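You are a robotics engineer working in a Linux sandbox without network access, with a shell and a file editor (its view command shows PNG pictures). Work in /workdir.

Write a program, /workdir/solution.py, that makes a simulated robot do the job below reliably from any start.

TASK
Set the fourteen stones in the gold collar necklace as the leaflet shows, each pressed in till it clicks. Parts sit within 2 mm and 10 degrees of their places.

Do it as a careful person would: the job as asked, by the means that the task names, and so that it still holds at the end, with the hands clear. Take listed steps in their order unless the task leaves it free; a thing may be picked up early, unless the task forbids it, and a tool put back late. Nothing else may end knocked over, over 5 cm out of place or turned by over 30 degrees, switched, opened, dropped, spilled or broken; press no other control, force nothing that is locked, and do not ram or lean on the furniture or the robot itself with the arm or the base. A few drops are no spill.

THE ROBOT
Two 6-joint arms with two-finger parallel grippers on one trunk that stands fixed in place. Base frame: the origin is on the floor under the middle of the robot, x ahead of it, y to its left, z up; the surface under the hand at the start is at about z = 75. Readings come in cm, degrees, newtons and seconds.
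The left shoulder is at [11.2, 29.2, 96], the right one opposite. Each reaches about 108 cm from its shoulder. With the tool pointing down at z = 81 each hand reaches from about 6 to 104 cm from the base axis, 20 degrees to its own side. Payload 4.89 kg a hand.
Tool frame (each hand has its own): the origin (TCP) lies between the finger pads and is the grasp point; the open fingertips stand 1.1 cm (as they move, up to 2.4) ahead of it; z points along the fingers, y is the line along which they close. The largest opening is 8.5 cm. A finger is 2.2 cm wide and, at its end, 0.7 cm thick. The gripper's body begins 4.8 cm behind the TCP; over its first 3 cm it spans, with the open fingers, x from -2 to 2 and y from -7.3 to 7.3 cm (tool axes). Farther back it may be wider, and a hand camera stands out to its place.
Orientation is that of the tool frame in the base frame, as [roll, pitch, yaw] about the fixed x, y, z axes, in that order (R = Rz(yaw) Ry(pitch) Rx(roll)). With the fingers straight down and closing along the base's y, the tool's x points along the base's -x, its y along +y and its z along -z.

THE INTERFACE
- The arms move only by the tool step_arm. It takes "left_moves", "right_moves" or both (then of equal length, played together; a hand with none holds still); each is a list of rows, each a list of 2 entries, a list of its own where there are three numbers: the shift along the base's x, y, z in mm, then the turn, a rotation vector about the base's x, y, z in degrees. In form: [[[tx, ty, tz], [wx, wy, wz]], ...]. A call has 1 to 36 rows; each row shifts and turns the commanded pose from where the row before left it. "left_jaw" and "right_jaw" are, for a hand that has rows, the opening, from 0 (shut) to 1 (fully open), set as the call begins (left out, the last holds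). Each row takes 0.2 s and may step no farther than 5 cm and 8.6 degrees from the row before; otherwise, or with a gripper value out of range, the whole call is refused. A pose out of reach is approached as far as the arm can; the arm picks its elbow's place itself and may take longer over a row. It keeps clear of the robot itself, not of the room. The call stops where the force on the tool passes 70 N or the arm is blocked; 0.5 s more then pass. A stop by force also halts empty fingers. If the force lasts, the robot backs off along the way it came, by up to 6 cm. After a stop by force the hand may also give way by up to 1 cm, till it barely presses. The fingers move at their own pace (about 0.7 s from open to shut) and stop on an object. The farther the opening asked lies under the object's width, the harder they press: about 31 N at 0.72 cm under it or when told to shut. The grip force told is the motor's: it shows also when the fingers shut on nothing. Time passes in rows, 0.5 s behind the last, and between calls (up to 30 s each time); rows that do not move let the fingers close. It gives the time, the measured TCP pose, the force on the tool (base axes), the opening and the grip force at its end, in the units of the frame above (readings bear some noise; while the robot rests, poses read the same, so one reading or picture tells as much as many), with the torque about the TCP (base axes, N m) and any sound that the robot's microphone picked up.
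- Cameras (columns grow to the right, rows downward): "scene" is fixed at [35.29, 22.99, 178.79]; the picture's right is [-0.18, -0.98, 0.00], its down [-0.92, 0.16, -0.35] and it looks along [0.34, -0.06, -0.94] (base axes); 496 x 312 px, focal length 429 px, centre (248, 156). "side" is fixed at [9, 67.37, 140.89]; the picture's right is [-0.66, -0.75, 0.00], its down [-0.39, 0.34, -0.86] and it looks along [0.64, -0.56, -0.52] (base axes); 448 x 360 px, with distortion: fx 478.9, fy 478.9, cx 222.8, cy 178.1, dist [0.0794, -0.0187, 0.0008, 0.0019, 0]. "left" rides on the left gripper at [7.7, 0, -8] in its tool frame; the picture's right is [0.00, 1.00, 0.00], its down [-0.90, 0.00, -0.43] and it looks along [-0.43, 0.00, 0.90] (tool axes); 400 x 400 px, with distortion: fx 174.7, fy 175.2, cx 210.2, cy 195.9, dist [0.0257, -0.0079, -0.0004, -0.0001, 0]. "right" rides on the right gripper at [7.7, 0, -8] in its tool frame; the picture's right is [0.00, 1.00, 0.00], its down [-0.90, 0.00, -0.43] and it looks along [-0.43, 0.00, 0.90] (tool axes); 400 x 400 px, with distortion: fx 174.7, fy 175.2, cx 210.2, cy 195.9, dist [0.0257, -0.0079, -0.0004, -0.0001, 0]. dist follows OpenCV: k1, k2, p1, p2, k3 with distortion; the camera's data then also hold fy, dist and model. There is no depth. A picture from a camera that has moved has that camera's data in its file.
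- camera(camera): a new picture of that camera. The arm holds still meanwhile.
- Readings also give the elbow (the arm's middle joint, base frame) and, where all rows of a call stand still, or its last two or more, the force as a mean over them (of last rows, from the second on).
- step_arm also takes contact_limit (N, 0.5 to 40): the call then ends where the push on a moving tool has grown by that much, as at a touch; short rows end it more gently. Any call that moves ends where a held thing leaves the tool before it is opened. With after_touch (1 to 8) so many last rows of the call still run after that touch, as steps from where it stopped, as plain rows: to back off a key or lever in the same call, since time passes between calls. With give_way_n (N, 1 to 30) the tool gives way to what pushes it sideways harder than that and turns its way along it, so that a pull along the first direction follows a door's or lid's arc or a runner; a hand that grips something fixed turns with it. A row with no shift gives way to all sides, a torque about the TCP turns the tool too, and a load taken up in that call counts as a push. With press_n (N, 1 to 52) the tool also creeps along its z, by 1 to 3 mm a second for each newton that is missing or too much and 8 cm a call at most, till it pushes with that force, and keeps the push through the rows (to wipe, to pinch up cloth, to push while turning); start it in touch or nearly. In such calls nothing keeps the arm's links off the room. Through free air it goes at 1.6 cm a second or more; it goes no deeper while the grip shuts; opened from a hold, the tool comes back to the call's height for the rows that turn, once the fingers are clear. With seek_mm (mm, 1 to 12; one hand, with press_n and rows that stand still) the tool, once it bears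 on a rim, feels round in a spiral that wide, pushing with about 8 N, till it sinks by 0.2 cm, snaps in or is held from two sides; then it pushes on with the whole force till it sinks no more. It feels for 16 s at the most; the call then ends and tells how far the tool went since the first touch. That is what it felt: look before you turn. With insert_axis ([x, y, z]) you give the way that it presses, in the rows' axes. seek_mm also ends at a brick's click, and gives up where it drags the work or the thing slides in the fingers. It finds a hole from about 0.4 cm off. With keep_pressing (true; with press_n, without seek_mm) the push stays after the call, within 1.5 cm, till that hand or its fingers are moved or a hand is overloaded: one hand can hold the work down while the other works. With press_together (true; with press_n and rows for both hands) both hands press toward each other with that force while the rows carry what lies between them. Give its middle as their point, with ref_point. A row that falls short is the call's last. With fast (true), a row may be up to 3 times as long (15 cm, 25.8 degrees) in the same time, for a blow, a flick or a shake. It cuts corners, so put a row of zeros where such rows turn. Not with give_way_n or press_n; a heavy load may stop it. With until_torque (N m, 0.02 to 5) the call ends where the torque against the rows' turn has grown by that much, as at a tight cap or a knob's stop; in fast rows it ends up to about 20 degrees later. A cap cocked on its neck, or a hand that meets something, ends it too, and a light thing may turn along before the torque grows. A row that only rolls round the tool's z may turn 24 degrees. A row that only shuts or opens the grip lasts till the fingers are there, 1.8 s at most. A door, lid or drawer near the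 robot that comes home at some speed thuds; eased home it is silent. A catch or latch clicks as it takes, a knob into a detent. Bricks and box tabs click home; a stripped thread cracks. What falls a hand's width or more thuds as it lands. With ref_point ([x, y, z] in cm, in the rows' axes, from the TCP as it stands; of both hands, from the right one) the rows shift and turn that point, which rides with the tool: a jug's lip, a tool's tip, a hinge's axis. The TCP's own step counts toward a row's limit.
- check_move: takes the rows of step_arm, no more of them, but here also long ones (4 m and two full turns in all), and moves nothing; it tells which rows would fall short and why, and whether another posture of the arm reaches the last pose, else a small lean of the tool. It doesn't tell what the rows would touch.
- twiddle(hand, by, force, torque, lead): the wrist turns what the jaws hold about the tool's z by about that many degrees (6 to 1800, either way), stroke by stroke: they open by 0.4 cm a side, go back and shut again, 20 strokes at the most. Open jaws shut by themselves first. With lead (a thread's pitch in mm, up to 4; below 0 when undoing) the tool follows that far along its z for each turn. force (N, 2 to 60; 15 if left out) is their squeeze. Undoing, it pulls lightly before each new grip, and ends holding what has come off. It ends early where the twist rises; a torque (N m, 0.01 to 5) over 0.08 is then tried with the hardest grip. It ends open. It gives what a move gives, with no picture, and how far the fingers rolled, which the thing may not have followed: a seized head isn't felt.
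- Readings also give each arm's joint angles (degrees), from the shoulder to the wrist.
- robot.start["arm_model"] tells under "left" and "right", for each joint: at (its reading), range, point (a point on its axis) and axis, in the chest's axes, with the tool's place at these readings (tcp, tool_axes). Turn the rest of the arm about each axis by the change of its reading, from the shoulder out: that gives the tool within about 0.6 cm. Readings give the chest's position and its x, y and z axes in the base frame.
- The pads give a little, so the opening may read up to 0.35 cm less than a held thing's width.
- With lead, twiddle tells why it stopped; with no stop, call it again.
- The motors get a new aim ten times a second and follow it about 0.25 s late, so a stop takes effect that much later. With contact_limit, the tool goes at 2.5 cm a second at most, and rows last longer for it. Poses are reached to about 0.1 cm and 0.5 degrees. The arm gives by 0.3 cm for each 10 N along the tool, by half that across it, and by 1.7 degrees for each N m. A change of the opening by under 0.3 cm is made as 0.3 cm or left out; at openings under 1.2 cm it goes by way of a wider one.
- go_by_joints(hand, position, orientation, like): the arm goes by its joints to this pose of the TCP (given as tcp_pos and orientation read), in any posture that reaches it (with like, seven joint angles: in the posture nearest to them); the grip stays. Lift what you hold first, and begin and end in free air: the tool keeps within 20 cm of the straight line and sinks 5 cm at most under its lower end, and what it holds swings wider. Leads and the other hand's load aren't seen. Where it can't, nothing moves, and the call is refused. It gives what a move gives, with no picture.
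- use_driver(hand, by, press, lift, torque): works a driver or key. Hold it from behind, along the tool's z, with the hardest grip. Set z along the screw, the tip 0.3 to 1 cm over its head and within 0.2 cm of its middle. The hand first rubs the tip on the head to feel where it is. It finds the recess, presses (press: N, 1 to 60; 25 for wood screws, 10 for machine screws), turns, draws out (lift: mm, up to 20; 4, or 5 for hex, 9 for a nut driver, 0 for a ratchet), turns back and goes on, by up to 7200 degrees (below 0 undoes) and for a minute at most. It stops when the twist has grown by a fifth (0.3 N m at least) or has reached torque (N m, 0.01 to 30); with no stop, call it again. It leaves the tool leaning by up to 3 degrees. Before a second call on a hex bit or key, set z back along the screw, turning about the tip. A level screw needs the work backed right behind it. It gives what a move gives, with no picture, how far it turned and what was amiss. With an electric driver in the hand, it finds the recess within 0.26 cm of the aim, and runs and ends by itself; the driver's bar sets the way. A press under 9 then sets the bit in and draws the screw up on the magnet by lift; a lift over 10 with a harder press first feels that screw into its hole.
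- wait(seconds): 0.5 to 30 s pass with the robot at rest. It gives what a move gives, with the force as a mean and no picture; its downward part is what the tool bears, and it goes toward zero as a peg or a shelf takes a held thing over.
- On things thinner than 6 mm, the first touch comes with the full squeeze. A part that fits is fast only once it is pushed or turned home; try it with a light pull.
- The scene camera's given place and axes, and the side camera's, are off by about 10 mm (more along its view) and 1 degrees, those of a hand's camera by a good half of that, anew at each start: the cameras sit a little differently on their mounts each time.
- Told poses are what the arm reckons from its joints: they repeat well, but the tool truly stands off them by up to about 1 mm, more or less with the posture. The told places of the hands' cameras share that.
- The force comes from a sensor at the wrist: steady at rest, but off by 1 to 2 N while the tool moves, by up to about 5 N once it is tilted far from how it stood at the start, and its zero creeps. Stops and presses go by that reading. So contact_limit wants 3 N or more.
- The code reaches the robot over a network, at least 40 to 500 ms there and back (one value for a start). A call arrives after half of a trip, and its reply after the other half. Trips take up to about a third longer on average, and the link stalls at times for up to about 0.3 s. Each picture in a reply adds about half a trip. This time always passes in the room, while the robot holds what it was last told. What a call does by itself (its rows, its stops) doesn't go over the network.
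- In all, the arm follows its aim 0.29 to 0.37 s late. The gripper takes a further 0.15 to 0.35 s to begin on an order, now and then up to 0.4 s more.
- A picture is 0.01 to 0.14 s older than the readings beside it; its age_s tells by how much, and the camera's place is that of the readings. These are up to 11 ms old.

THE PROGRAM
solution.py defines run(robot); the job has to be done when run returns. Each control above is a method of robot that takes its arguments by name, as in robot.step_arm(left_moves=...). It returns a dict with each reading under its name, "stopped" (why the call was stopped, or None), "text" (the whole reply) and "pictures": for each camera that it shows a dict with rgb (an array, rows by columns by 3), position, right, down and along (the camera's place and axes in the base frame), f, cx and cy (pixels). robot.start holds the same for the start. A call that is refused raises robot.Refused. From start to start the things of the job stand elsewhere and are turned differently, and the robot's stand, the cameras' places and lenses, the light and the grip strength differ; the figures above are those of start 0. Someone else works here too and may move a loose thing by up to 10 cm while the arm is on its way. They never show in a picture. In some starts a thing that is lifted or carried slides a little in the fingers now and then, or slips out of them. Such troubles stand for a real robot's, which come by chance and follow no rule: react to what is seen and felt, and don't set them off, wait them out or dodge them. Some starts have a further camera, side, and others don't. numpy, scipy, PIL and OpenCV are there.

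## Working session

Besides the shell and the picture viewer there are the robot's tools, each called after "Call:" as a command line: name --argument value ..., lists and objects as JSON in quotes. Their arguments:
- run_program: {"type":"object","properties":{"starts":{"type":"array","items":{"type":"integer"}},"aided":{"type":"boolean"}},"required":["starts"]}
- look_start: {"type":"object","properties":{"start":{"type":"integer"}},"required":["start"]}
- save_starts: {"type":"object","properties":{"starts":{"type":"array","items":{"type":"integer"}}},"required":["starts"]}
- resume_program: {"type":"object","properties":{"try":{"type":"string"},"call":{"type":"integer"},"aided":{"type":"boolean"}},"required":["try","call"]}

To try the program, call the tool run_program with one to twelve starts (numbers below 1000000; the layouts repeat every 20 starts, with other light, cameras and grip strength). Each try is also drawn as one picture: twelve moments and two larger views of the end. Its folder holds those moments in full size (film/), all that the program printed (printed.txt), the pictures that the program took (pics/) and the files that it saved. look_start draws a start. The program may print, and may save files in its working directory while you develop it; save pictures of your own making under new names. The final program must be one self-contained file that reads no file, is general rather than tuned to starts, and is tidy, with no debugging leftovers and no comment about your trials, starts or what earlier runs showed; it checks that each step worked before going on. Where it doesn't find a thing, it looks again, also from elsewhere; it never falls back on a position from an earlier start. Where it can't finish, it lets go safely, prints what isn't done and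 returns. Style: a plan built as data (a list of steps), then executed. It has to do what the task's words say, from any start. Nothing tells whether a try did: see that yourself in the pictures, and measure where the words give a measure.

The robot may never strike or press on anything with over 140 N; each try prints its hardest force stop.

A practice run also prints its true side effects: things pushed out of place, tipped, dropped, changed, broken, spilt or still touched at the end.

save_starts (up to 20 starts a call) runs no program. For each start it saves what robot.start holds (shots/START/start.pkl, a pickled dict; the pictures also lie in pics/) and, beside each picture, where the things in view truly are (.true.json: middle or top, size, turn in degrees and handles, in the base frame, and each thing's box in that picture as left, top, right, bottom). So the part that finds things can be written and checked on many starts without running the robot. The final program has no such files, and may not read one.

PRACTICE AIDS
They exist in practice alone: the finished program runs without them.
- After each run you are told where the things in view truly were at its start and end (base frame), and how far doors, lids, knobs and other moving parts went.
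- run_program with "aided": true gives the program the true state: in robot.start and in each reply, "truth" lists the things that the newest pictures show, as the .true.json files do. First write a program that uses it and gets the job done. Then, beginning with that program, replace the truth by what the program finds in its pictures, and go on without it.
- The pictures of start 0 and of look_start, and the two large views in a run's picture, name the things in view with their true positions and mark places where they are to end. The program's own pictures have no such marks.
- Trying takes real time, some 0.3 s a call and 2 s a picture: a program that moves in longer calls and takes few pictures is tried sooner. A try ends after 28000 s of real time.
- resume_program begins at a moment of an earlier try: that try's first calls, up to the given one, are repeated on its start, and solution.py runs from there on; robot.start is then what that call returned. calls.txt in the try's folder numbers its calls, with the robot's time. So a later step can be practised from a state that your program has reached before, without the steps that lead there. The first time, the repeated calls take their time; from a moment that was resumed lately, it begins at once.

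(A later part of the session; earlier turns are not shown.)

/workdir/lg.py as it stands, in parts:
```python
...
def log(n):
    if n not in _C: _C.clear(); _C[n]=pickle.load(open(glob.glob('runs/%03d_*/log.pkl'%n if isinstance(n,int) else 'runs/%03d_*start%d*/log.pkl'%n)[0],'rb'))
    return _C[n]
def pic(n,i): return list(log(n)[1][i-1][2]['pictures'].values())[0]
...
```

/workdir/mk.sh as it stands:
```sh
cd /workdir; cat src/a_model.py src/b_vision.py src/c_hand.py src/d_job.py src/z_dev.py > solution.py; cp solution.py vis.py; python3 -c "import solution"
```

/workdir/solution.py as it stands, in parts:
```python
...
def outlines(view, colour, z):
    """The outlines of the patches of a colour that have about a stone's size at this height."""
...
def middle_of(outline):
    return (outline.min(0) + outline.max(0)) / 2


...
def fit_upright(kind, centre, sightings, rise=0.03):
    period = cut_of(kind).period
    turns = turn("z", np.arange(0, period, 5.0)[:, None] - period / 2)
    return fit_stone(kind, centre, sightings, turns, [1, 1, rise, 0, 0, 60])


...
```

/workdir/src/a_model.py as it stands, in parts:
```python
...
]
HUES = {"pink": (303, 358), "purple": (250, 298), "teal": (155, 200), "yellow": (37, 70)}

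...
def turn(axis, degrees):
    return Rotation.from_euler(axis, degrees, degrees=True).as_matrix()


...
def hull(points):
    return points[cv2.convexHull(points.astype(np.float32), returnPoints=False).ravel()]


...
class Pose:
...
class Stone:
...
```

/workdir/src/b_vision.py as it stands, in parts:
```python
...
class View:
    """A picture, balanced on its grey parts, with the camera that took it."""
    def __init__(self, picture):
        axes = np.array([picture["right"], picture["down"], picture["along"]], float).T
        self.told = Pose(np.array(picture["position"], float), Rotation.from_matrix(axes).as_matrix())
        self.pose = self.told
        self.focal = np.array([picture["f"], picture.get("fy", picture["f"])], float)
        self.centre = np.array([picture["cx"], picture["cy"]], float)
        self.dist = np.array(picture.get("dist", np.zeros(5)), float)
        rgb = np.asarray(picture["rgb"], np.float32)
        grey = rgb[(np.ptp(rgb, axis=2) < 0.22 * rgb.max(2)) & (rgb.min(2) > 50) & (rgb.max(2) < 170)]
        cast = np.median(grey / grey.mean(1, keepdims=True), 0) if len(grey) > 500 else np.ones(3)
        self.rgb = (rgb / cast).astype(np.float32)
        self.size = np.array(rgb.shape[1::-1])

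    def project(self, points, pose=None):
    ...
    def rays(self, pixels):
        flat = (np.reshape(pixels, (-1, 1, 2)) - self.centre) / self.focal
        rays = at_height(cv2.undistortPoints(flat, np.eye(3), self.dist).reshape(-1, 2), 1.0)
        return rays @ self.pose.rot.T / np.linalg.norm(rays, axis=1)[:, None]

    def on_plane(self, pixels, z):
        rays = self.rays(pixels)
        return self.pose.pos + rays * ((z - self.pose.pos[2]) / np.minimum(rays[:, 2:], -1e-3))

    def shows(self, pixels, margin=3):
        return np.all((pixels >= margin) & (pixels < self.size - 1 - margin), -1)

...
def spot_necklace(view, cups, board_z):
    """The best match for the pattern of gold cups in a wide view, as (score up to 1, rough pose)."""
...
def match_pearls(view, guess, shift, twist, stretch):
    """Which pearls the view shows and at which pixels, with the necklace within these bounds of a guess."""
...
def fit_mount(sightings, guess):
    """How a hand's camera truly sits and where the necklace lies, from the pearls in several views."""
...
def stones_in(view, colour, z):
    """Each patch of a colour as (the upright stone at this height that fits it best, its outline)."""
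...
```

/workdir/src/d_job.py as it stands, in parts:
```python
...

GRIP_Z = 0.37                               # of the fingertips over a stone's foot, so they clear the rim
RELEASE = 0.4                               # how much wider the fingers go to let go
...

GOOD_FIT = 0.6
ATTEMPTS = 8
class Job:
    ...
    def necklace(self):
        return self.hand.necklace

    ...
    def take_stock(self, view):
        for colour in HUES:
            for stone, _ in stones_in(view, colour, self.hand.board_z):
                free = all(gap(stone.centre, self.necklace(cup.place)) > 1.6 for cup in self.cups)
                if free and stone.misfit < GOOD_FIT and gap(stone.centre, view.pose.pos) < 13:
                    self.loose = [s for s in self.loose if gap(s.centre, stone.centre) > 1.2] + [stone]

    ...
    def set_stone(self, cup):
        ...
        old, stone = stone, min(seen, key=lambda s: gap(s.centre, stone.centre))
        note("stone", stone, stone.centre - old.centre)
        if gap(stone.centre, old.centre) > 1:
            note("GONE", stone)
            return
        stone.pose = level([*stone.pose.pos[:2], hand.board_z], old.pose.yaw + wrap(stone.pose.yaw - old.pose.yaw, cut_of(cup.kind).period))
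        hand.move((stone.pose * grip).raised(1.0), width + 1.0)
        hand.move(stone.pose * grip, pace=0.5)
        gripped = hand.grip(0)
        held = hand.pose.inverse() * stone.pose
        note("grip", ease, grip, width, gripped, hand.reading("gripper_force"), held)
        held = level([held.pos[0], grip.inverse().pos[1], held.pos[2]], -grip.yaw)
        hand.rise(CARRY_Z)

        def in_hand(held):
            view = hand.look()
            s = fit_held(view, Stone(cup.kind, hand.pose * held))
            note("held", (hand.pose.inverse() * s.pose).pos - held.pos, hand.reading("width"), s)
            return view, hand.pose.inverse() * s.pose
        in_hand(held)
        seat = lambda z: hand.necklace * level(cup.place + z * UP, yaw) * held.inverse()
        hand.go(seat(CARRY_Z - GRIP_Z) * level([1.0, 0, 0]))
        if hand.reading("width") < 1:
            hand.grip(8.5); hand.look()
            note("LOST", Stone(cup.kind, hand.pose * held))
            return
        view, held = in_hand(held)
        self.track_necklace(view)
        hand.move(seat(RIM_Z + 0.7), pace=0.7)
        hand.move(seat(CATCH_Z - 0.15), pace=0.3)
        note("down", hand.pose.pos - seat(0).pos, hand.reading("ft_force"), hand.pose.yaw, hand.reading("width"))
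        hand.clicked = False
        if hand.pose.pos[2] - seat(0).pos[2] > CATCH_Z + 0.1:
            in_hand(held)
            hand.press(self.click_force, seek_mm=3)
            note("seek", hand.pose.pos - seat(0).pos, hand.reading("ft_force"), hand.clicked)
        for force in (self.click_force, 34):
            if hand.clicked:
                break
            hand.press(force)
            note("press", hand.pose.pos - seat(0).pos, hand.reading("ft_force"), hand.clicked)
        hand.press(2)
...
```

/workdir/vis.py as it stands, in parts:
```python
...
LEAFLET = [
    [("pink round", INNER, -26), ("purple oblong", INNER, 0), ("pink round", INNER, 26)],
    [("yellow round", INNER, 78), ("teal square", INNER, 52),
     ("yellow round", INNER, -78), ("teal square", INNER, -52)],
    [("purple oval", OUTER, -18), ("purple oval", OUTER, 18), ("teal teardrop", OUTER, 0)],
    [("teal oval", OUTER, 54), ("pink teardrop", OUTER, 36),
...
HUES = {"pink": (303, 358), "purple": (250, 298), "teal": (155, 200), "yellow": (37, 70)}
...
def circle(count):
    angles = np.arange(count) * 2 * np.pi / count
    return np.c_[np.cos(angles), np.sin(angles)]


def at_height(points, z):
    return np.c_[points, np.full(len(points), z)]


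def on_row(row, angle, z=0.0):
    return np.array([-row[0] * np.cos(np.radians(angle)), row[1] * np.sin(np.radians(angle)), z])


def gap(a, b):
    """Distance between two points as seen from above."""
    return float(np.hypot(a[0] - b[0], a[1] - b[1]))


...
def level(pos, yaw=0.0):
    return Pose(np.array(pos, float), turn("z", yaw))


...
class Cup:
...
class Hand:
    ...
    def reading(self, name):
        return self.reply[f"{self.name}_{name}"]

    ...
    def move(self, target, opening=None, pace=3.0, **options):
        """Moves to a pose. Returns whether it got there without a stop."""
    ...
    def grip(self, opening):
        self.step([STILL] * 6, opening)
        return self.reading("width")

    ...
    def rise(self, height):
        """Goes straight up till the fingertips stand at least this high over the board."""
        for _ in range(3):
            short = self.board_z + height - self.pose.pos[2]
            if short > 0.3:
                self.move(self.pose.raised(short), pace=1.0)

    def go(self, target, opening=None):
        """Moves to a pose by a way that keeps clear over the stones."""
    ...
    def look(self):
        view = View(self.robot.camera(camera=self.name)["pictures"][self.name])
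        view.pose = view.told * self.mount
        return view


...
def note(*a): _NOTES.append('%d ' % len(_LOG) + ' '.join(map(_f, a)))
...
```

View /workdir/v/a.png

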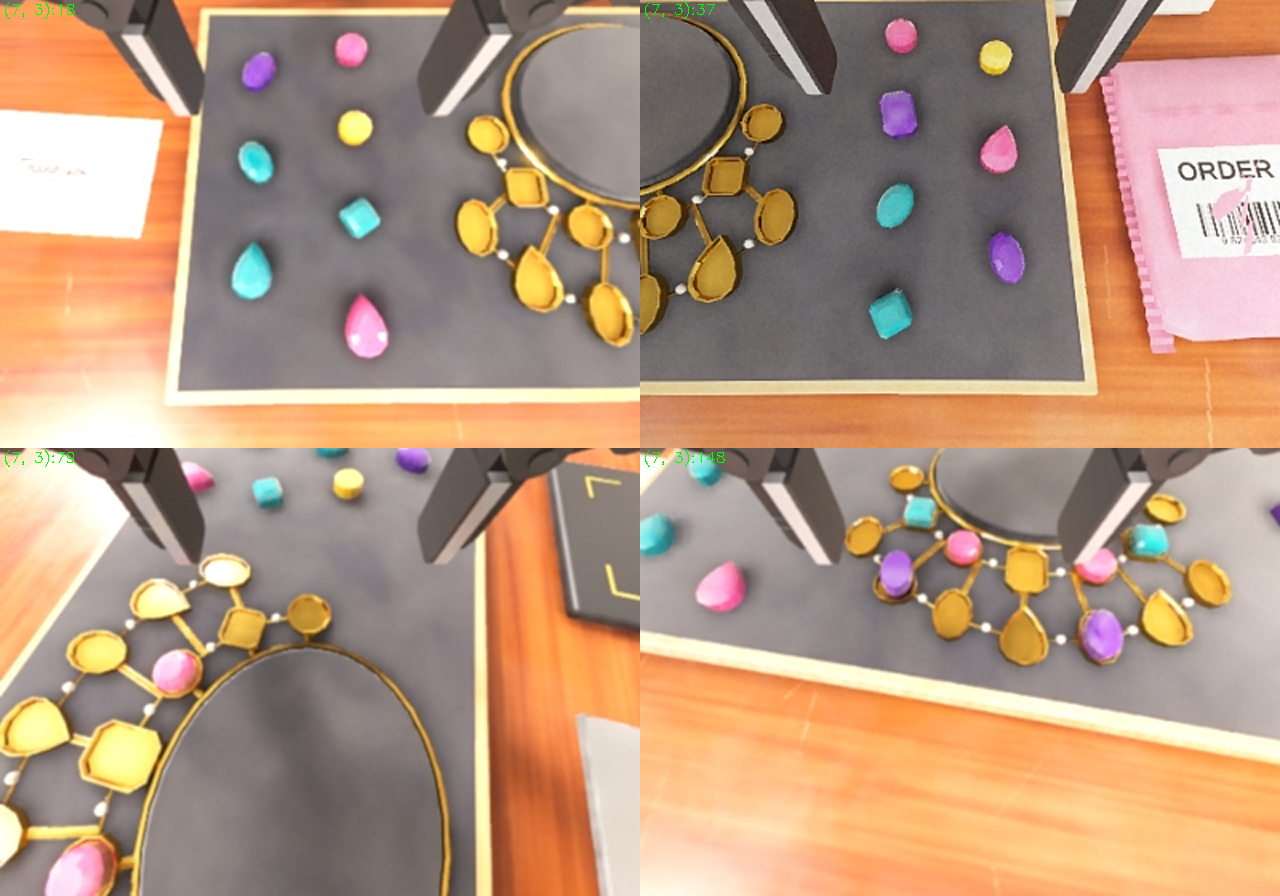

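```bash
cd /workdir; cat >> lg.py <<'E'
def calibrated(n):
    """all hand views of a log with mounts fitted: list of (index, hand, view, truth, reply before)"""
    st,L=log(n); cups=[Cup(k,on_row(r,a)) for s in LEAFLET for k,r,a in s]
    pose=spot_necklace(View(st['pictures']['scene']),cups,77.6)
    pose=max((spot_necklace(View(p),cups,77.6) for p in st['pictures'].values()),key=lambda h:h[0])[1]
    out=[]; N={}
    for h in ('left','right'):
        V=[(i+1,View(r['pictures'][h]),r) for i,(nm,k,r) in enumerate(L) if nm=='camera' and k['camera']==h]
        S=[]; neck=pose; mount=level([0,0,0])
        for i,v,r in V[:5]:
            v.pose=v.told*mount
            f,p=match_pearls(v,neck,*((1.5,6,.12) if S else (5,12,.12)))
            if len(f)>=7: S.append((v,f,p)); mount,neck,e=fit_mount(S,neck)
        N[h]=(mount,neck)
        for i,v,r in V: v.pose=v.told*mount; out.append((i,h,v,r.get('truth') or []))
    return sorted(out,key=lambda x:x[0]),N
E
cat > t4.py <<'E'
from lg import *
for n in (5,6,(7,2),(7,3),(7,4),(7,5)):
    V,N=calibrated(n)
    for h in ('left','right'):
        H={c:[] for c in list(HUES)+['gold']}
        for i,hh,v,T in V:
            if hh!=h: continue
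            hsv=cv2.cvtColor(v.rgb,cv2.COLOR_RGB2HSV)
            P=[(t['name'].split()[0],np.array(t['centre'])) for t in T if t['name'].endswith('stone')]
            P+=[('gold',N[h][1](on_row(r,a,.1))) for s in LEAFLET for k,r,a in s if all(gap(N[h][1](on_row(r,a)),p)>4 for _,p in P)]
            for c,p in P:
                if gap(p,v.pose.pos)>11: continue
                q=v.project(at_height(np.vstack([circle(12)*.5,circle(6)*.25]),.2)+p)
                if not v.shows(q).all(): continue
                x=hsv[q[:,1].round().astype(int),q[:,0].round().astype(int)]
                x=x[(x[:,1]-.12)*x[:,2]>17]
                if len(x)>14: H[c].append(x)
        print(n,h[0],' '.join('%s h%s s%s'%(c[:2],np.percentile(np.vstack(x)[:,0],[1,10,50,90,99]).round().astype(int),(100*np.percentile(np.vstack(x)[:,1],[10,90])).astype(int)) for c,x in H.items()))
E
python3 t4.py
```

```text
Traceback (most recent call last):
  File "/workdir/t4.py", line 3, in <module>
    V,N=calibrated(n)
        ~~~~~~~~~~^^^
  File "/workdir/lg.py", line 25, in calibrated
    st,L=log(n); cups=[Cup(k,on_row(r,a)) for s in LEAFLET for k,r,a in s]
         ~~~^^^
  File "/workdir/lg.py", line 6, in log
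    if n not in _C: _C.clear(); _C[n]=pickle.load(open(glob.glob('runs/%03d_*/log.pkl'%n if isinstance(n,int) else 'runs/%03d_*start%d*/log.pkl'%n)[0],'rb'))
                                                       ~~~~~~~~~~~~~~~~~~~~~~~~~~~~~~~~~~~~~~~~~~~~~~~~~~~~~~~~~~~~~~~~~~~~~~~~~~~~~~~~~~~~~~~~~~~~^^^
IndexError: list index out of range
```

```bash
cd /workdir; sed -i 's/for n in (5,6,/for n in (6,/' t4.py; python3 t4.py; nproc; free -g | head -2; du -sh runs/007_start2/log.pkl
```

```text
6 l pi h[323 326 331 341 344] s[22 54] pu h[265 268 270 272 274] s[30 59] te h[175 177 180 181 182] s[39 76] ye h[38 40 53 58 63] s[29 75] go h[40 42 48 58 63] s[30 72]
6 r pi h[309 324 335 345 353] s[29 58] pu h[267 268 271 273 275] s[34 65] te h[173 175 179 180 181] s[42 75] ye h[40 42 49 58 60] s[53 86] go h[39 41 46 59 61] s[49 73]
(7, 2) l pi h[309 316 325 346 351] s[23 60] pu h[266 268 271 275 283] s[34 59] te h[170 179 180 182 184] s[44 79] ye h[42 44 64 71 77] s[29 80] go h[38 40 48 57 71] s[46 74]
(7, 2) r pi h[316 326 333 344 350] s[28 60] pu h[265 267 270 272 276] s[40 67] te h[175 179 180 183 184] s[49 70] ye h[40 42 50 55 60] s[55 84] go h[37 41 45 55 61] s[56 74]
(7, 3) l pi h[270 281 315 338 345] s[20 51] pu h[262 265 269 271 273] s[39 61] te h[175 179 180 183 185] s[43 74] ye h[54 55 67 70 76] s[39 56] go h[38 42 49 63 70] s[51 73]
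(7, 3) r pi h[318 322 329 341 348] s[28 57] pu h[266 268 270 274 333] s[43 71] te h[178 179 181 182 183] s[46 75] ye h[44 47 56 59 62] s[46 81] go h[37 41 45 51 58] s[62 74]
(7, 4) l pi h[315 323 329 340 346] s[30 58] pu h[265 267 269 271 276] s[36 60] te h[176 179 181 182 183] s[45 73] ye h[38 43 54 59 66] s[44 81] go h[39 41 48 55 61] s[44 74]
(7, 4) r pi h[316 324 330 341 345] s[30 59] pu h[265 267 270 272 273] s[44 69] te h[178 180 181 184 185] s[50 81] ye h[39 41 55 58 60] s[43 83] go h[38 41 44 51 54] s[57 74]
(7, 5) l pi h[314 329 333 343 349] s[34 59] pu h[261 264 267 271 278] s[38 60] te h[174 178 180 182 185] s[44 77] ye h[40 42 51 55 57] s[53 86] go h[38 40 45 52 56] s[59 75]
(7, 5) r pi h[319 326 332 343 348] s[36 59] pu h[264 266 269 271 273] s[44 67] te h[177 180 181 183 184] s[50 78] ye h[38 42 52 57 62] s[52 85] go h[38 40 43 49 52] s[64 76]
2
               total        used        free      shared  buff/cache   available
Mem:               3           0           3           0           0           3
29M	runs/007_start2/log.pkl
```

```bash
cd /workdir; python3 - <<'E'
import re
def sub(f,a,b):
    s=open(f).read(); assert a in s,(f,a); open(f,'w').write(s.replace(a,b))
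sub('src/b_vision.py',"self.rgb = (rgb / cast).astype(np.float32)","self.rgb = np.minimum(rgb / cast, 255 / cast.max()).astype(np.float32)")
sub('src/a_model.py','"pink": (303, 358), "purple": (250, 298)','"pink": (293, 359), "purple": (248, 291)')
sub('src/d_job.py','GRIP_Z = 0.37 ','GRIP_Z = 0.3  ')
sub('src/d_job.py',"""        gripped = hand.grip(0)
""","""        e=hand.pose.pos-(stone.pose * grip).pos
        if abs(e[2])>.04: hand.move(stone.pose * grip)
        note("arrive",e,hand.pose.pos-(stone.pose * grip).pos)
        gripped = hand.grip(width - 0.15)
""")
sub('src/d_job.py',"""        if hand.reading("width") < 1:
            hand.grip(8.5); hand.look()
            note("LOST", Stone(cup.kind, hand.pose * held))
            return
""","""        if hand.reading("gripper_force") < 4:
            hand.grip(8.5); hand.rise(10); hand.look()
            note("LOST", Stone(cup.kind, hand.pose * held))
            T=[t for t in _TRUTH if t['name'].startswith(cup.kind) and all(gap(t['centre'],s.centre)>.6 for s in self.loose) and all(gap(t['centre'],self.necklace(c.place))>.6 for c in self.cups if c.done)]
            if not T: return
            p=np.array(T[0]['centre']); note(T[0])
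            for yw,pitch in ((-100,10),(-40,-10),(0,25),(40,-10),(100,10)):
                hand.go(level(p+[0,0,3],yw)*Pose(np.array([1.,0,0]),turn('y',pitch))); v=hand.look(); note('view')
                if pitch==25 and T[0]['tilt']<5: self.take_stock(v)
            if any(gap(s.centre,p)<.6 for s in self.loose): self.set_stone(cup)
            return
""")
sub('src/d_job.py',"""        hand.clicked = False
        if hand""","""        hand.clicked = False
        hand.grip(gripped-.8)
        if hand""")
sub('src/d_job.py','hand.reading("width"), s)','hand.reading("width"), hand.reading("gripper_force"), s)')
sub('src/d_job.py','GOOD_FIT = 0.6','GOOD_FIT = 0.75')
E
sh mk.sh; python3 - <<'E'
from lg import *
n=(7,3)
v=View(pic(n,37)); m=v.mask('purple')
mask = cv2.morphologyEx(m.astype(np.uint8), cv2.MORPH_OPEN, np.ones((3, 3), np.uint8))
for c in cv2.findContours(mask, cv2.RETR_LIST, cv2.CHAIN_APPROX_NONE)[0]:
    P=hull(c[:,0].astype(float)); print(P.mean(0),cv2.contourArea(c,True),cv2.contourArea(v.on_plane(P, 77.6)[:, :2].astype(np.float32))* -v.rays(P.mean(0))[0, 2])
for i in (18,37):
    v=View(pic(n,i))
    for c in ('pink','purple'):
        for s,o in stones_in(v,c,77.6):
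            if gap(s.centre,v.pose.pos)<13: print(i,s.kind,s.centre,round(s.misfit,2))
E
```

```text
[252.83 346.08] -193.0 1.9040280557978124
[102.14 339.86] -19.0 0.18030121576021427
[271.73 321.09] -97.0 0.9192609838087473
[227.17 321.08] -96.0 0.9565313218339162
[125.22 317.67] -64.5 0.5796880124260153
[238.37 227.37] -565.5 5.243984830154473
[170.59 139.86] -553.5 3.824435755946715
18 pink round [66.49  8.17 78.13] 0.34
18 pink teardrop [51.1   8.11 78.13] 0.48
18 purple oval [64.98 13.83 78.11] 0.42
37 pink round [ 67.59 -22.54  78.13] 0.52
37 pink teardrop [ 60.3  -28.4   78.12] 0.43
37 pink round [ 57.67 -37.8   78.1 ] 1.13
37 purple oblong [ 62.43 -22.51  78.1 ] 0.41
37 purple oval [ 54.38 -28.42  78.12] 0.51
```

```bash
cd /workdir; grep -n "width - 0.15" solution.py; python3 - <<'E'
from lg import *
V,N=calibrated((7,3))
v=[x[2] for x in V if x[0]==37][0]
for o in outlines(v,'purple',77.52):
    c=v.on_plane(middle_of(o),78.02)[0]
    print(c,[round(fit_upright(k,c,[(v,o)]).misfit,2) for k in ('purple oblong','purple oval')])
E
```

```text
748:        gripped = hand.grip(width - 0.15)
[ 74.87 -20.6   78.02] [0.98, 0.93]
[ 71.79 -18.86  78.02] [1.05, 1.21]
[ 71.76 -23.37  78.02] [1.04, 1.12]
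[ 61.78 -22.53  78.02] [0.67, 1.13]
[ 54.25 -28.06  78.02] [1.15, 0.54]
```

Call:
run_program --starts '[3,6,7,8,9,10]' --aided true

```text
start 3: the program ran to its end; ended at 516 s after 283 calls; force stops 0; side effects: none; picture: runs/008_start3/film.png
truly, at the start (base frame, cm): purple oblong stone middle [61.7, -22.5, 78.1], turned -79.0 degrees; pink round stone middle [66.7, 8.5, 78.1], turned -109.0 degrees; pink round stone middle [66.7, -22.5, 78.1], turned -95.0 degrees; teal square stone middle [56.7, 8.5, 78.1], turned -57.0 degrees; teal square stone middle [51.7, -22.5, 78.1], turned -62.0 degrees; yellow round stone middle [65.2, -28.0, 78.1], turned -66.0 degrees; yellow round stone middle [61.7, 8.5, 78.1], turned -98.0 degrees; teal teardrop stone middle [54.2, 14.0, 78.1], turned -91.0 degrees; purple oval stone middle [54.2, -28.0, 78.1], turned -78.0 degrees; purple oval stone middle [65.2, 14.0, 78.1], turned -121.0 degrees; pink teardrop stone middle [51.7, 8.5, 78.1], turned -86.0 degrees; pink teardrop stone middle [59.7, -28.0, 78.1], turned -106.0 degrees; teal oval stone middle [59.7, 14.0, 78.1], turned -63.0 degrees; teal oval stone middle [56.7, -22.5, 78.1], turned -121.0 degrees; necklace leaflet middle [82.8, -28.3, 93.5], turned -90.0 degrees; label printer print button middle [81.9, -8.8, 83.7], slid to -0.0 (shut 0.0, open 0.2)
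truly, at the end (base frame, cm): purple oblong stone middle [65.6, -16.8, 78.1], turned -79.0 degrees; pink round stone middle [56.2, -3.4, 78.3], turned -121.0 degrees; pink round stone middle [56.2, -10.6, 78.3], turned -90.0 degrees; teal square stone middle [60.2, 5.2, 78.1], turned -61.0 degrees; teal square stone middle [58.3, -13.5, 78.3], turned -90.0 degrees; yellow round stone middle [61.3, -15.0, 78.3], turned -179.0 degrees; yellow round stone middle [61.3, 1.0, 78.3], turned 0.0 degrees; teal teardrop stone middle [52.5, -7.0, 78.6], turned -91.0 degrees; purple oval stone middle [52.1, -10.6, 78.3], turned -91.0 degrees; purple oval stone middle [52.1, -3.4, 78.3], turned -89.0 degrees; pink teardrop stone middle [55.7, -12.3, 78.4], turned 0.0 degrees; pink teardrop stone middle [54.6, -14.0, 78.6], turned -91.0 degrees; teal oval stone middle [56.2, 2.4, 78.3], turned -90.0 degrees; teal oval stone middle [56.2, -16.4, 78.3], turned -90.0 degrees; order slip middle [54.5, 42.0, 75.0], turned -90.0 degrees; padded mailer middle [58.0, -42.0, 75.7], turned -88.0 degrees
truly, parts that move: label printer print button slides from 0 (shut) to 2 (open) mm: -0 at the start, -0 to -0 on the way, -0 at the end; label printer power button slides from 0 (shut) to 2 (open) mm: -0 at the start, -0 to -0 on the way, -0 at the end
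['middle purple oblong stone', 'left teal square stone', 'middle teal teardrop stone', 'left pink teardrop stone', 'right pink teardrop stone']

start 6: the program ran to its end; ended at 506 s after 276 calls; force stops 0; side effects: none; picture: runs/008_start6/film.png
truly, at the start (base frame, cm): purple oblong stone middle [61.7, -12.5, 78.1], turned -79.0 degrees; pink round stone middle [66.7, 18.5, 78.1], turned -109.0 degrees; pink round stone middle [66.7, -12.5, 78.1], turned -95.0 degrees; teal square stone middle [56.7, 18.5, 78.1], turned -57.0 degrees; teal square stone middle [51.7, -12.5, 78.1], turned -62.0 degrees; yellow round stone middle [65.2, -18.0, 78.1], turned -66.0 degrees; yellow round stone middle [61.7, 18.5, 78.1], turned -98.0 degrees; teal teardrop stone middle [54.2, 24.0, 78.1], turned -91.0 degrees; purple oval stone middle [54.2, -18.0, 78.1], turned -78.0 degrees; purple oval stone middle [65.2, 24.0, 78.1], turned -121.0 degrees; pink teardrop stone middle [51.7, 18.5, 78.1], turned -86.0 degrees; pink teardrop stone middle [59.7, -18.0, 78.1], turned -106.0 degrees; teal oval stone middle [59.7, 24.0, 78.1], turned -63.0 degrees; teal oval stone middle [56.7, -12.5, 78.1], turned -121.0 degrees; thank you card middle [60.0, 37.5, 75.0], turned -94.0 degrees; seal embosser handle middle [84.9, 41.0, 83.4], turned to -0.0 degrees (shut 0.0, open 18.0)
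truly, at the end (base frame, cm): purple oblong stone middle [55.5, 3.0, 78.3], turned -90.0 degrees; pink round stone middle [56.2, 6.6, 78.3], turned -118.0 degrees; pink round stone middle [56.2, -0.6, 78.3], turned -90.0 degrees; teal square stone middle [58.3, 9.5, 78.3], turned -90.0 degrees; teal square stone middle [58.3, -3.5, 78.3], turned -90.0 degrees; yellow round stone middle [61.3, 11.0, 78.3], turned 31.0 degrees; yellow round stone middle [66.4, 12.0, 78.1], turned -94.0 degrees; teal teardrop stone middle [52.5, 3.0, 78.6], turned -91.0 degrees; purple oval stone middle [52.1, -0.6, 78.3], turned -93.0 degrees; purple oval stone middle [52.1, 6.6, 78.3], turned -89.0 degrees; pink teardrop stone middle [54.6, 9.8, 78.6], turned -91.0 degrees; pink teardrop stone middle [54.6, -3.8, 78.6], turned -91.0 degrees; teal oval stone middle [56.2, 12.4, 78.3], turned -89.0 degrees; teal oval stone middle [56.2, -6.4, 78.3], turned -92.0 degrees; scarf middle [41.4, -54.4, 77.3], its own corners [[38.5, -57.1, 75.5], [33.5, -63.0, 79.7], [34.7, -45.8, 75.0], [44.9, -44.1, 75.0]], 23% lying open; bracelet sleeve middle [59.6, -46.5, 75.6], turned -90.0 degrees
truly, parts that move: seal embosser handle turns from 0 (shut) to 18 (open) degrees: -0 at the start, -0 to -0 on the way, -0 at the end; label printer power button slides from 0 (shut) to 2 (open) mm: -0 at the start, -0 to -0 on the way, -0 at the end
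['right yellow round stone', 'middle teal teardrop stone', 'left pink teardrop stone', 'right pink teardrop stone']

start 7: the program ran to its end; ended at 635 s after 292 calls; force stops 0; side effects: none; picture: runs/008_start7/film.png
truly, at the start (base frame, cm): purple oblong stone middle [61.7, -22.5, 78.1], turned -79.0 degrees; pink round stone middle [66.7, 8.5, 78.1], turned -109.0 degrees; pink round stone middle [66.7, -22.5, 78.1], turned -95.0 degrees; teal square stone middle [56.7, 8.5, 78.1], turned -57.0 degrees; teal square stone middle [51.7, -22.5, 78.1], turned -62.0 degrees; yellow round stone middle [65.2, -28.0, 78.1], turned -66.0 degrees; yellow round stone middle [61.7, 8.5, 78.1], turned -98.0 degrees; teal teardrop stone middle [54.2, 14.0, 78.1], turned -91.0 degrees; purple oval stone middle [54.2, -28.0, 78.1], turned -78.0 degrees; purple oval stone middle [65.2, 14.0, 78.1], turned -121.0 degrees; pink teardrop stone middle [51.7, 8.5, 78.1], turned -86.0 degrees; pink teardrop stone middle [59.7, -28.0, 78.1], turned -106.0 degrees; teal oval stone middle [59.7, 14.0, 78.1], turned -63.0 degrees; teal oval stone middle [56.7, -22.5, 78.1], turned -121.0 degrees; eyelet press lever middle [81.8, 50.0, 100.5], turned to -0.0 degrees (shut 0.0, open 50.0); seal embosser handle middle [84.9, 31.0, 83.4], turned to -0.0 degrees (shut 0.0, open 18.0)
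truly, at the end (base frame, cm): purple oblong stone middle [55.5, -7.0, 78.3], turned -90.0 degrees; pink round stone middle [56.2, -3.4, 78.3], turned -116.0 degrees; pink round stone middle [56.2, -10.6, 78.3], turned -90.0 degrees; teal square stone middle [58.3, -0.6, 78.3], turned -91.0 degrees; teal square stone middle [58.3, -13.5, 78.3], turned -90.0 degrees; yellow round stone middle [61.3, -15.0, 78.3], turned -178.0 degrees; yellow round stone middle [61.3, 1.0, 78.3], turned -1.0 degrees; teal teardrop stone middle [52.6, -7.1, 78.6], turned -91.0 degrees; purple oval stone middle [52.1, -10.6, 78.3], turned -94.0 degrees; purple oval stone middle [52.1, -3.4, 78.3], turned -90.0 degrees; pink teardrop stone middle [54.6, -0.2, 78.6], turned -89.0 degrees; pink teardrop stone middle [54.5, -14.0, 78.6], turned -92.0 degrees; teal oval stone middle [56.2, 2.4, 78.3], turned -90.0 degrees; teal oval stone middle [56.2, -16.4, 78.3], turned -91.0 degrees; order slip middle [54.5, 42.0, 75.0], turned -90.0 degrees; padded mailer middle [58.0, -42.0, 75.7], turned -88.0 degrees
truly, parts that move: eyelet press lever turns from 0 (shut) to 50 (open) degrees: -0 at the start, -0 to -0 on the way, -0 at the end; seal embosser handle turns from 0 (shut) to 18 (open) degrees: -0 at the start, -0 to -0 on the way, -0 at the end; label printer power button slides from 0 (shut) to 2 (open) mm: -0 at the start, -0 to -0 on the way, -0 at the end
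['middle teal teardrop stone', 'left pink teardrop stone', 'right pink teardrop stone']

start 8: the program ran to its end; ended at 536 s after 291 calls; force stops 0; side effects: none; picture: runs/008_start8/film.png
truly, at the start (base frame, cm): purple oblong stone middle [66.7, -22.5, 78.1], turned -79.0 degrees; pink round stone middle [71.7, 8.5, 78.1], turned -109.0 degrees; pink round stone middle [71.7, -22.5, 78.1], turned -95.0 degrees; teal square stone middle [61.7, 8.5, 78.1], turned -57.0 degrees; teal square stone middle [56.7, -22.5, 78.1], turned -62.0 degrees; yellow round stone middle [70.2, -28.0, 78.1], turned -66.0 degrees; yellow round stone middle [66.7, 8.5, 78.1], turned -98.0 degrees; teal teardrop stone middle [59.2, 14.0, 78.1], turned -91.0 degrees; purple oval stone middle [59.2, -28.0, 78.1], turned -78.0 degrees; purple oval stone middle [70.2, 14.0, 78.1], turned -121.0 degrees; pink teardrop stone middle [56.7, 8.5, 78.1], turned -86.0 degrees; pink teardrop stone middle [64.7, -28.0, 78.1], turned -106.0 degrees; teal oval stone middle [64.7, 14.0, 78.1], turned -63.0 degrees; teal oval stone middle [61.7, -22.5, 78.1], turned -121.0 degrees; stationery box middle [91.2, -33.3, 124.2], turned -90.0 degrees; necklace leaflet middle [87.8, -28.3, 93.5], turned -90.0 degrees
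truly, at the end (base frame, cm): purple oblong stone middle [60.5, -7.0, 78.3], turned -89.0 degrees; pink round stone middle [61.2, -3.4, 78.3], turned -119.0 degrees; pink round stone middle [61.2, -10.6, 78.3], turned -95.0 degrees; teal square stone middle [63.3, -0.6, 78.3], turned -90.0 degrees; teal square stone middle [63.3, -13.5, 78.3], turned -89.0 degrees; yellow round stone middle [66.3, -15.0, 78.3], turned -179.0 degrees; yellow round stone middle [66.3, 1.0, 78.3], turned 1.0 degrees; teal teardrop stone middle [56.6, -7.0, 78.4], turned -90.0 degrees; purple oval stone middle [57.1, -10.6, 78.3], turned -91.0 degrees; purple oval stone middle [57.1, -3.4, 78.3], turned -89.0 degrees; pink teardrop stone middle [59.5, -0.2, 78.6], turned -92.0 degrees; pink teardrop stone middle [59.6, -13.9, 78.6], turned -88.0 degrees; teal oval stone middle [61.2, 2.4, 78.3], turned -89.0 degrees; teal oval stone middle [61.2, -16.4, 78.3], turned -90.0 degrees; order slip middle [59.5, 42.0, 75.0], turned -90.0 degrees; padded mailer middle [63.0, -42.0, 75.7], turned -88.0 degrees
truly, parts that move: label printer power button slides from 0 (shut) to 2 (open) mm: -0 at the start, -0 to -0 on the way, -0 at the end
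['middle teal teardrop stone', 'left pink teardrop stone', 'right pink teardrop stone']

start 9: the program ran to its end; ended at 620 s after 278 calls; force stops 0; side effects: none; picture: runs/008_start9/film.png
truly, at the start (base frame, cm): purple oblong stone middle [61.7, -12.5, 78.1], turned -79.0 degrees; pink round stone middle [66.7, 18.5, 78.1], turned -109.0 degrees; pink round stone middle [66.7, -12.5, 78.1], turned -95.0 degrees; teal square stone middle [56.7, 18.5, 78.1], turned -57.0 degrees; teal square stone middle [51.7, -12.5, 78.1], turned -62.0 degrees; yellow round stone middle [65.2, -18.0, 78.1], turned -66.0 degrees; yellow round stone middle [61.7, 18.5, 78.1], turned -98.0 degrees; teal teardrop stone middle [54.2, 24.0, 78.1], turned -90.0 degrees; purple oval stone middle [54.2, -18.0, 78.1], turned -78.0 degrees; purple oval stone middle [65.2, 24.0, 78.1], turned -121.0 degrees; pink teardrop stone middle [51.7, 18.5, 78.1], turned -86.0 degrees; pink teardrop stone middle [59.7, -18.0, 78.1], turned -106.0 degrees; teal oval stone middle [59.7, 24.0, 78.1], turned -63.0 degrees; teal oval stone middle [56.7, -12.5, 78.1], turned -121.0 degrees; tape roll middle [87.4, -13.0, 123.2], turned -91.0 degrees; thank you card middle [60.0, 37.5, 75.0], turned -94.0 degrees
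truly, at the end (base frame, cm): purple oblong stone middle [55.5, 3.0, 78.3], turned -90.0 degrees; pink round stone middle [56.2, 6.6, 78.3], turned -119.0 degrees; pink round stone middle [56.2, -0.6, 78.3], turned -90.0 degrees; teal square stone middle [60.1, 9.7, 78.6], turned -43.0 degrees; teal square stone middle [58.3, -3.4, 78.3], turned -89.0 degrees; yellow round stone middle [61.3, -5.0, 78.3], turned 180.0 degrees; yellow round stone middle [61.3, 11.0, 78.3], turned -3.0 degrees; teal teardrop stone middle [52.4, 2.6, 78.6], turned -87.0 degrees; purple oval stone middle [52.1, -0.6, 78.3], turned -91.0 degrees; purple oval stone middle [52.1, 6.6, 78.3], turned -90.0 degrees; pink teardrop stone middle [54.6, 9.8, 78.6], turned -87.0 degrees; pink teardrop stone middle [65.1, -10.1, 78.1], turned -45.0 degrees; teal oval stone middle [56.2, 12.4, 78.3], turned -89.0 degrees; teal oval stone middle [56.2, -6.4, 78.3], turned -90.0 degrees; scarf middle [41.5, -54.3, 77.3], its own corners [[38.5, -57.0, 75.5], [33.5, -63.0, 79.7], [34.7, -45.8, 75.0], [44.9, -44.0, 75.0]], 23% lying open; bracelet sleeve middle [59.6, -46.5, 75.6], turned -90.0 degrees
truly, parts that move: label printer power button slides from 0 (shut) to 2 (open) mm: -0 at the start, -0 to -0 on the way, -0 at the end
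['left teal square stone', 'middle teal teardrop stone', 'left pink teardrop stone', 'right pink teardrop stone']

start 10: the program ran to its end; ended at 541 s after 303 calls; force stops 0; side effects: none; picture: runs/008_start10/film.png
truly, at the start (base frame, cm): purple oblong stone middle [61.7, -22.5, 78.1], turned -79.0 degrees; pink round stone middle [66.7, 8.5, 78.1], turned -109.0 degrees; pink round stone middle [66.7, -22.5, 78.1], turned -95.0 degrees; teal square stone middle [56.7, 8.5, 78.1], turned -57.0 degrees; teal square stone middle [51.7, -22.5, 78.1], turned -62.0 degrees; yellow round stone middle [65.2, -28.0, 78.1], turned -66.0 degrees; yellow round stone middle [61.7, 8.5, 78.1], turned -98.0 degrees; teal teardrop stone middle [54.2, 14.0, 78.1], turned -91.0 degrees; purple oval stone middle [54.2, -28.0, 78.1], turned -78.0 degrees; purple oval stone middle [65.2, 14.0, 78.1], turned -121.0 degrees; pink teardrop stone middle [51.7, 8.5, 78.1], turned -86.0 degrees; pink teardrop stone middle [59.7, -28.0, 78.1], turned -106.0 degrees; teal oval stone middle [59.7, 14.0, 78.1], turned -63.0 degrees; teal oval stone middle [56.7, -22.5, 78.1], turned -121.0 degrees; thank you card middle [60.0, 27.5, 75.0], turned -94.0 degrees; code scanner power button middle [88.0, 13.0, 101.4], slid to -0.0 (shut 0.0, open 0.2)
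truly, at the end (base frame, cm): purple oblong stone middle [55.4, -7.0, 78.3], turned 92.0 degrees; pink round stone middle [56.2, -3.4, 78.3], turned -120.0 degrees; pink round stone middle [56.2, -10.6, 78.3], turned -91.0 degrees; teal square stone middle [58.3, -0.6, 78.3], turned -90.0 degrees; teal square stone middle [58.3, -13.5, 78.3], turned -91.0 degrees; yellow round stone middle [61.3, -15.0, 78.3], turned -180.0 degrees; yellow round stone middle [61.3, 1.0, 78.3], turned 0.0 degrees; teal teardrop stone middle [52.5, -7.0, 78.6], turned -90.0 degrees; purple oval stone middle [52.8, -12.3, 78.4], turned -81.0 degrees; purple oval stone middle [52.1, -3.5, 78.3], turned -90.0 degrees; pink teardrop stone middle [54.6, -0.2, 78.6], turned -91.0 degrees; pink teardrop stone middle [54.1, -14.0, 78.5], turned -94.0 degrees; teal oval stone middle [56.2, 2.4, 78.3], turned -90.0 degrees; teal oval stone middle [56.2, -16.4, 78.3], turned -91.0 degrees; padded mailer middle [58.0, -42.0, 75.7], turned -88.0 degrees; bracelet sleeve middle [59.6, -56.5, 75.6], turned -90.0 degrees
truly, parts that move: code scanner power button slides from 0 (shut) to 2 (open) mm: -0 at the start, -0 to -0 on the way, -0 at the end; label printer power button slides from 0 (shut) to 2 (open) mm: -0 at the start, -0 to -0 on the way, -0 at the end
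['middle purple oblong stone', 'right purple oval stone', 'middle teal teardrop stone', 'left pink teardrop stone', 'right pink teardrop stone']
```

```bash
cd /workdir; for s in 3 6 7 8 9 10; do echo "-- $s"; grep -E "LOST|GONE|NONE|!! .*(left the|force)|lost" runs/008_start$s/notes.txt | sed 's/; the commanded pose is now the measured one//' | cut -c1-140; done; grep -A15 "teal teardrop stone" runs/008_start7/notes.txt | grep -v short| cut -c1-170;  grep -A15 "teal teardrop stone" runs/008_start8/notes.txt | grep -v short| cut -c1-170; grep -A15 "oblong stone" runs/008_start10/notes.txt | grep -v short| cut -c1-170
```

```text
-- 3
53 NONE KNOWN
95 !! stopped in row 5 (left hand): the held thing left the tool None
98 LOST {teal square <59.00 0.43 87.26 y3.9 t0.1> m0.00 true [60.2, 5.2, 78.1] y29 t180}
189 LOST {teal teardrop <52.51 -6.85 87.26 y0.3 t0.1> m0.00 true [52.4, -6.9, 78.6] y-1 t0}
218 GONE {pink teardrop <51.66 8.52 77.53 y0.8 t0.0> m0.32 true [51.7, 8.5, 78.1] y4 t0}
248 LOST {pink teardrop <54.83 -13.87 87.26 y0.2 t0.3> m0.00 true [54.4, -13.8, 78.6] y0 t0}
271 LOST {pink teardrop <54.77 -13.67 87.26 y0.4 t0.3> m0.00 true [54.6, -14.0, 78.6] y-1 t0}
-- 6
123 NONE KNOWN
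186 LOST {teal teardrop <52.39 3.11 87.28 y0.3 t0.2> m0.00 true [52.5, 3.0, 78.6] y-1 t0}
225 LOST {pink teardrop <54.60 9.85 87.17 y0.1 t0.3> m0.00 true [54.6, 9.8, 78.6] y-1 t0}
264 LOST {pink teardrop <54.84 -3.83 87.30 y0.0 t0.1> m0.00 true [54.6, -3.8, 78.6] y-1 t0}
-- 7
203 LOST {teal teardrop <52.62 -7.14 87.28 y-0.1 t0.2> m0.00 true [52.5, -7.1, 78.6] y-1 t0}
234 !! stopped in row 6 (left hand): the held thing left the tool None
240 LOST {pink teardrop <54.66 -0.22 87.33 y-0.1 t0.2> m0.00 true [54.5, -0.2, 78.6] y1 t0}
280 LOST {pink teardrop <54.51 -13.96 87.34 y0.3 t0.3> m0.00 true [54.5, -14.0, 78.6] y-2 t0}
-- 8
203 LOST {teal teardrop <57.66 -6.94 87.15 y0.5 t0.3> m0.00 true [56.7, -7.0, 78.5] y7 t11}
240 LOST {pink teardrop <59.84 -0.23 87.21 y0.9 t0.3> m0.00 true [59.5, -0.2, 78.6] y-2 t0}
279 LOST {pink teardrop <59.60 -13.94 87.28 y0.1 t0.2> m0.00 true [59.6, -13.9, 78.6] y2 t0}
-- 9
114 !! stopped in row 7 (left hand): the held thing left the tool None
117 LOST {teal square <59.19 9.35 87.26 y-0.3 t0.3> m0.00 true [60.1, 9.7, 78.6] y51 t93}
209 LOST {teal teardrop <52.47 3.05 87.20 y0.1 t0.4> m0.00 true [52.4, 2.7, 78.6] y3 t0}
246 LOST {pink teardrop <54.65 9.85 87.30 y0.4 t0.4> m0.00 true [54.6, 9.8, 78.6] y3 t0}
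276 GONE {pink teardrop <58.31 -24.58 77.61 y168.8 t0.0> m0.89 true [65.1, -10.1, 78.1] y45 t0}
-- 10
61 !! stopped in row 8 (right hand): the held thing left the tool None
64 LOST {purple oblong <56.38 -7.07 87.29 y0.2 t0.2> m0.00 true [55.5, -6.9, 78.3] y-177 t180}
168 !! stopped in row 8 (right hand): the held thing left the tool None
171 LOST {purple oval <53.07 -10.89 87.26 y0.2 t0.2> m0.00 true [52.8, -12.3, 78.4] y9 t31}
213 LOST {teal teardrop <52.68 -6.86 87.35 y-0.4 t0.3> m0.00 true [52.5, -7.0, 78.6] y0 t0}
251 LOST {pink teardrop <54.80 -0.07 87.29 y-0.2 t0.2> m0.00 true [54.6, -0.2, 78.6] y-1 t0}
291 LOST {pink teardrop <54.57 -14.01 87.31 y0.2 t0.2> m0.00 true [54.1, -14.0, 78.5] y-4 t12}
191 == set the middle teal teardrop stone
193 stone {teal teardrop <54.26 13.92 77.62 y-0.4 t0.0> m0.40 true [54.2, 14.0, 78.1] y-1 t0} [0.07 -0.06 0.00]
196 arrive [0.06 0.00 0.04] [-0.04 -0.00 -0.03]
197 grip 0.24 <-0.30 0.00 0.30 y-0.0 t0.0> 1.90 1.88 2.60 <0.34 0.00 -0.28 y-0.3 t0.3>
199 held [0.05 -0.04 0.00] 1.88 2.70 {teal teardrop <54.26 13.90 80.38 y-0.1 t0.3> m0.29 true [54.2, 13.9, 80.9] y0 t0}
203 LOST {teal teardrop <52.62 -7.14 87.28 y-0.1 t0.2> m0.00 true [52.5, -7.1, 78.6] y-1 t0}
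203 {'name': 'teal teardrop stone', 'centre': [52.5, -7.1, 78.6], 'size': [1.9, 2.6, 1.0], 'yaw': -91.0, 'tilt': 0, 'foot_top_z': [78.1, 79.1]}
205 view
207 view
209 view
211 view
213 view
213 == set the left teal oval stone
215 stone {teal oval <59.77 13.96 77.63 y26.2 t0.0> m0.15 true [59.7, 14.0, 78.1] y27 t0} [-0.01 -0.03 0.03]
217 arrive [-0.02 -0.06 -0.01] [-0.02 -0.06 -0.01]
218 grip 0.24 <0.00 0.00 0.30 y10.0 t0.0> 1.58 1.56 17.70 <0.06 0.06 -0.31 y-10.1 t0.2>
220 held [-0.01 -0.01 -0.00] 1.56 17.20 {teal oval <59.80 13.91 80.28 y26.3 t0.2> m0.34 true [59.8, 13.9, 80.8] y27 t0}
222 held [-0.08 -0.03 0.00] 1.56 17.00 {teal oval <57.11 2.43 80.33 y-0.2 t0.3> m0.40 true [57.1, 2.5, 80.8] y0 t0}
222 necklace 9 9 <62.71 -7.11 77.62 y-0.2 t0.0>
224 down [0.04 0.01 0.27] (-0.50 -1.20 4.90) 9.80 1.56
191 == set the middle teal teardrop stone
193 stone {teal teardrop <59.34 14.00 77.52 y0.5 t0.0> m0.31 true [59.2, 14.0, 78.1] y-1 t0} [0.10 0.08 0.01]
196 arrive [0.00 -0.01 -0.06] [-0.02 -0.01 0.06]
197 grip 0.24 <-0.30 0.00 0.30 y-0.0 t0.0> 1.90 1.87 2.10 <0.30 0.02 -0.36 y-0.0 t0.4>
199 held [-0.01 -0.02 -0.00] 1.87 1.60 {teal teardrop <59.38 13.94 80.13 y0.5 t0.4> m0.50 true [59.2, 14.0, 80.7] y-1 t0}
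203 LOST {teal teardrop <57.66 -6.94 87.15 y0.5 t0.3> m0.00 true [56.7, -7.0, 78.5] y7 t11}
203 {'name': 'teal teardrop stone', 'centre': [56.7, -7.0, 78.5], 'size': [1.9, 2.6, 1.0], 'yaw': -83.0, 'tilt': 11, 'foot_top_z': [77.7, 79.3]}
205 view
207 view
209 view
211 view
213 view
213 == set the left teal oval stone
215 stone {teal oval <64.81 13.99 77.51 y27.5 t0.0> m0.30 true [64.7, 14.0, 78.1] y27 t0} [0.03 0.01 0.01]
217 arrive [0.07 -0.00 0.00] [0.07 -0.00 0.00]
218 grip 0.23 <0.00 0.00 0.30 y10.0 t0.0> 1.58 1.56 19.20 <-0.05 0.04 -0.31 y-9.9 t0.3>
220 held [0.02 -0.03 0.00] 1.56 19.10 {teal oval <64.86 13.97 80.22 y27.4 t0.3> m0.42 true [64.7, 13.9, 80.8] y27 t0}
222 held [-0.03 -0.00 -0.00] 1.56 19.60 {teal oval <62.20 2.58 80.22 y0.8 t0.3> m0.50 true [62.1, 2.6, 80.8] y1 t0}
222 necklace 7 7 <67.96 -6.93 77.50 y0.7 t0.0>
224 down [0.01 0.01 0.29] (-0.30 0.70 3.20) 10.80 1.56
53 == set the middle purple oblong stone
55 stone {purple oblong <61.69 -22.63 77.55 y10.2 t0.0> m0.43 true [61.7, -22.5, 78.1] y11 t0} [0.01 0.00 -0.00]
57 arrive [-0.04 0.05 0.03] [-0.04 0.05 0.03]
58 grip 0.27 <0.00 0.00 0.30 y-0.0 t0.0> 1.80 1.79 17.30 <-0.04 -0.10 -0.34 y0.3 t0.3>
60 held [0.01 -0.15 0.00] 1.79 16.60 {purple oblong <61.64 -22.71 80.27 y9.9 t0.3> m0.27 true [61.7, -22.6, 80.8] y10 t0}
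61 !! stopped in row 8 (right hand): the held thing left the tool; the commanded pose is now the measured one None
64 LOST {purple oblong <56.38 -7.07 87.29 y0.2 t0.2> m0.00 true [55.5, -6.9, 78.3] y-177 t180}
64 {'name': 'purple oblong stone', 'centre': [55.5, -6.9, 78.3], 'size': [1.8, 2.5, 1.0], 'yaw': 93.0, 'tilt': 180, 'foot_top_z': [77.8, 78.8]}
66 view
68 view
70 view
72 view
74 view
74 == set the left pink round stone
78 stone {pink round <66.78 8.58 77.61 y-18.5 t0.0> m0.10 true [66.7, 8.5, 78.1] y-19 t0} [-0.02 0.03 0.02]
80 arrive [0.06 0.04 0.02] [0.06 0.04 0.02]
81 grip 0.27 <0.00 0.00 0.30 y-15.0 t0.0> 1.74 1.73 21.20 <-0.06 -0.04 -0.33 y15.0 t0.4>
83 held [-0.04 0.01 0.00] 1.73 21.20 {pink round <66.73 8.65 80.27 y11.5 t0.4> m0.37 true [66.7, 8.6, 80.8] y-19 t0}
85 held [0.06 0.03 0.00] 1.73 20.70 {pink round <57.37 -3.65 80.26 y0.3 t0.5> m0.47 true [57.2, -3.7, 80.8] y-30 t1}
85 necklace 12 12 <62.85 -6.94 77.58 y-0.1 t0.0>
87 down [0.04 -0.07 0.30] (0.60 0.00 4.90) -15.20 1.73
```

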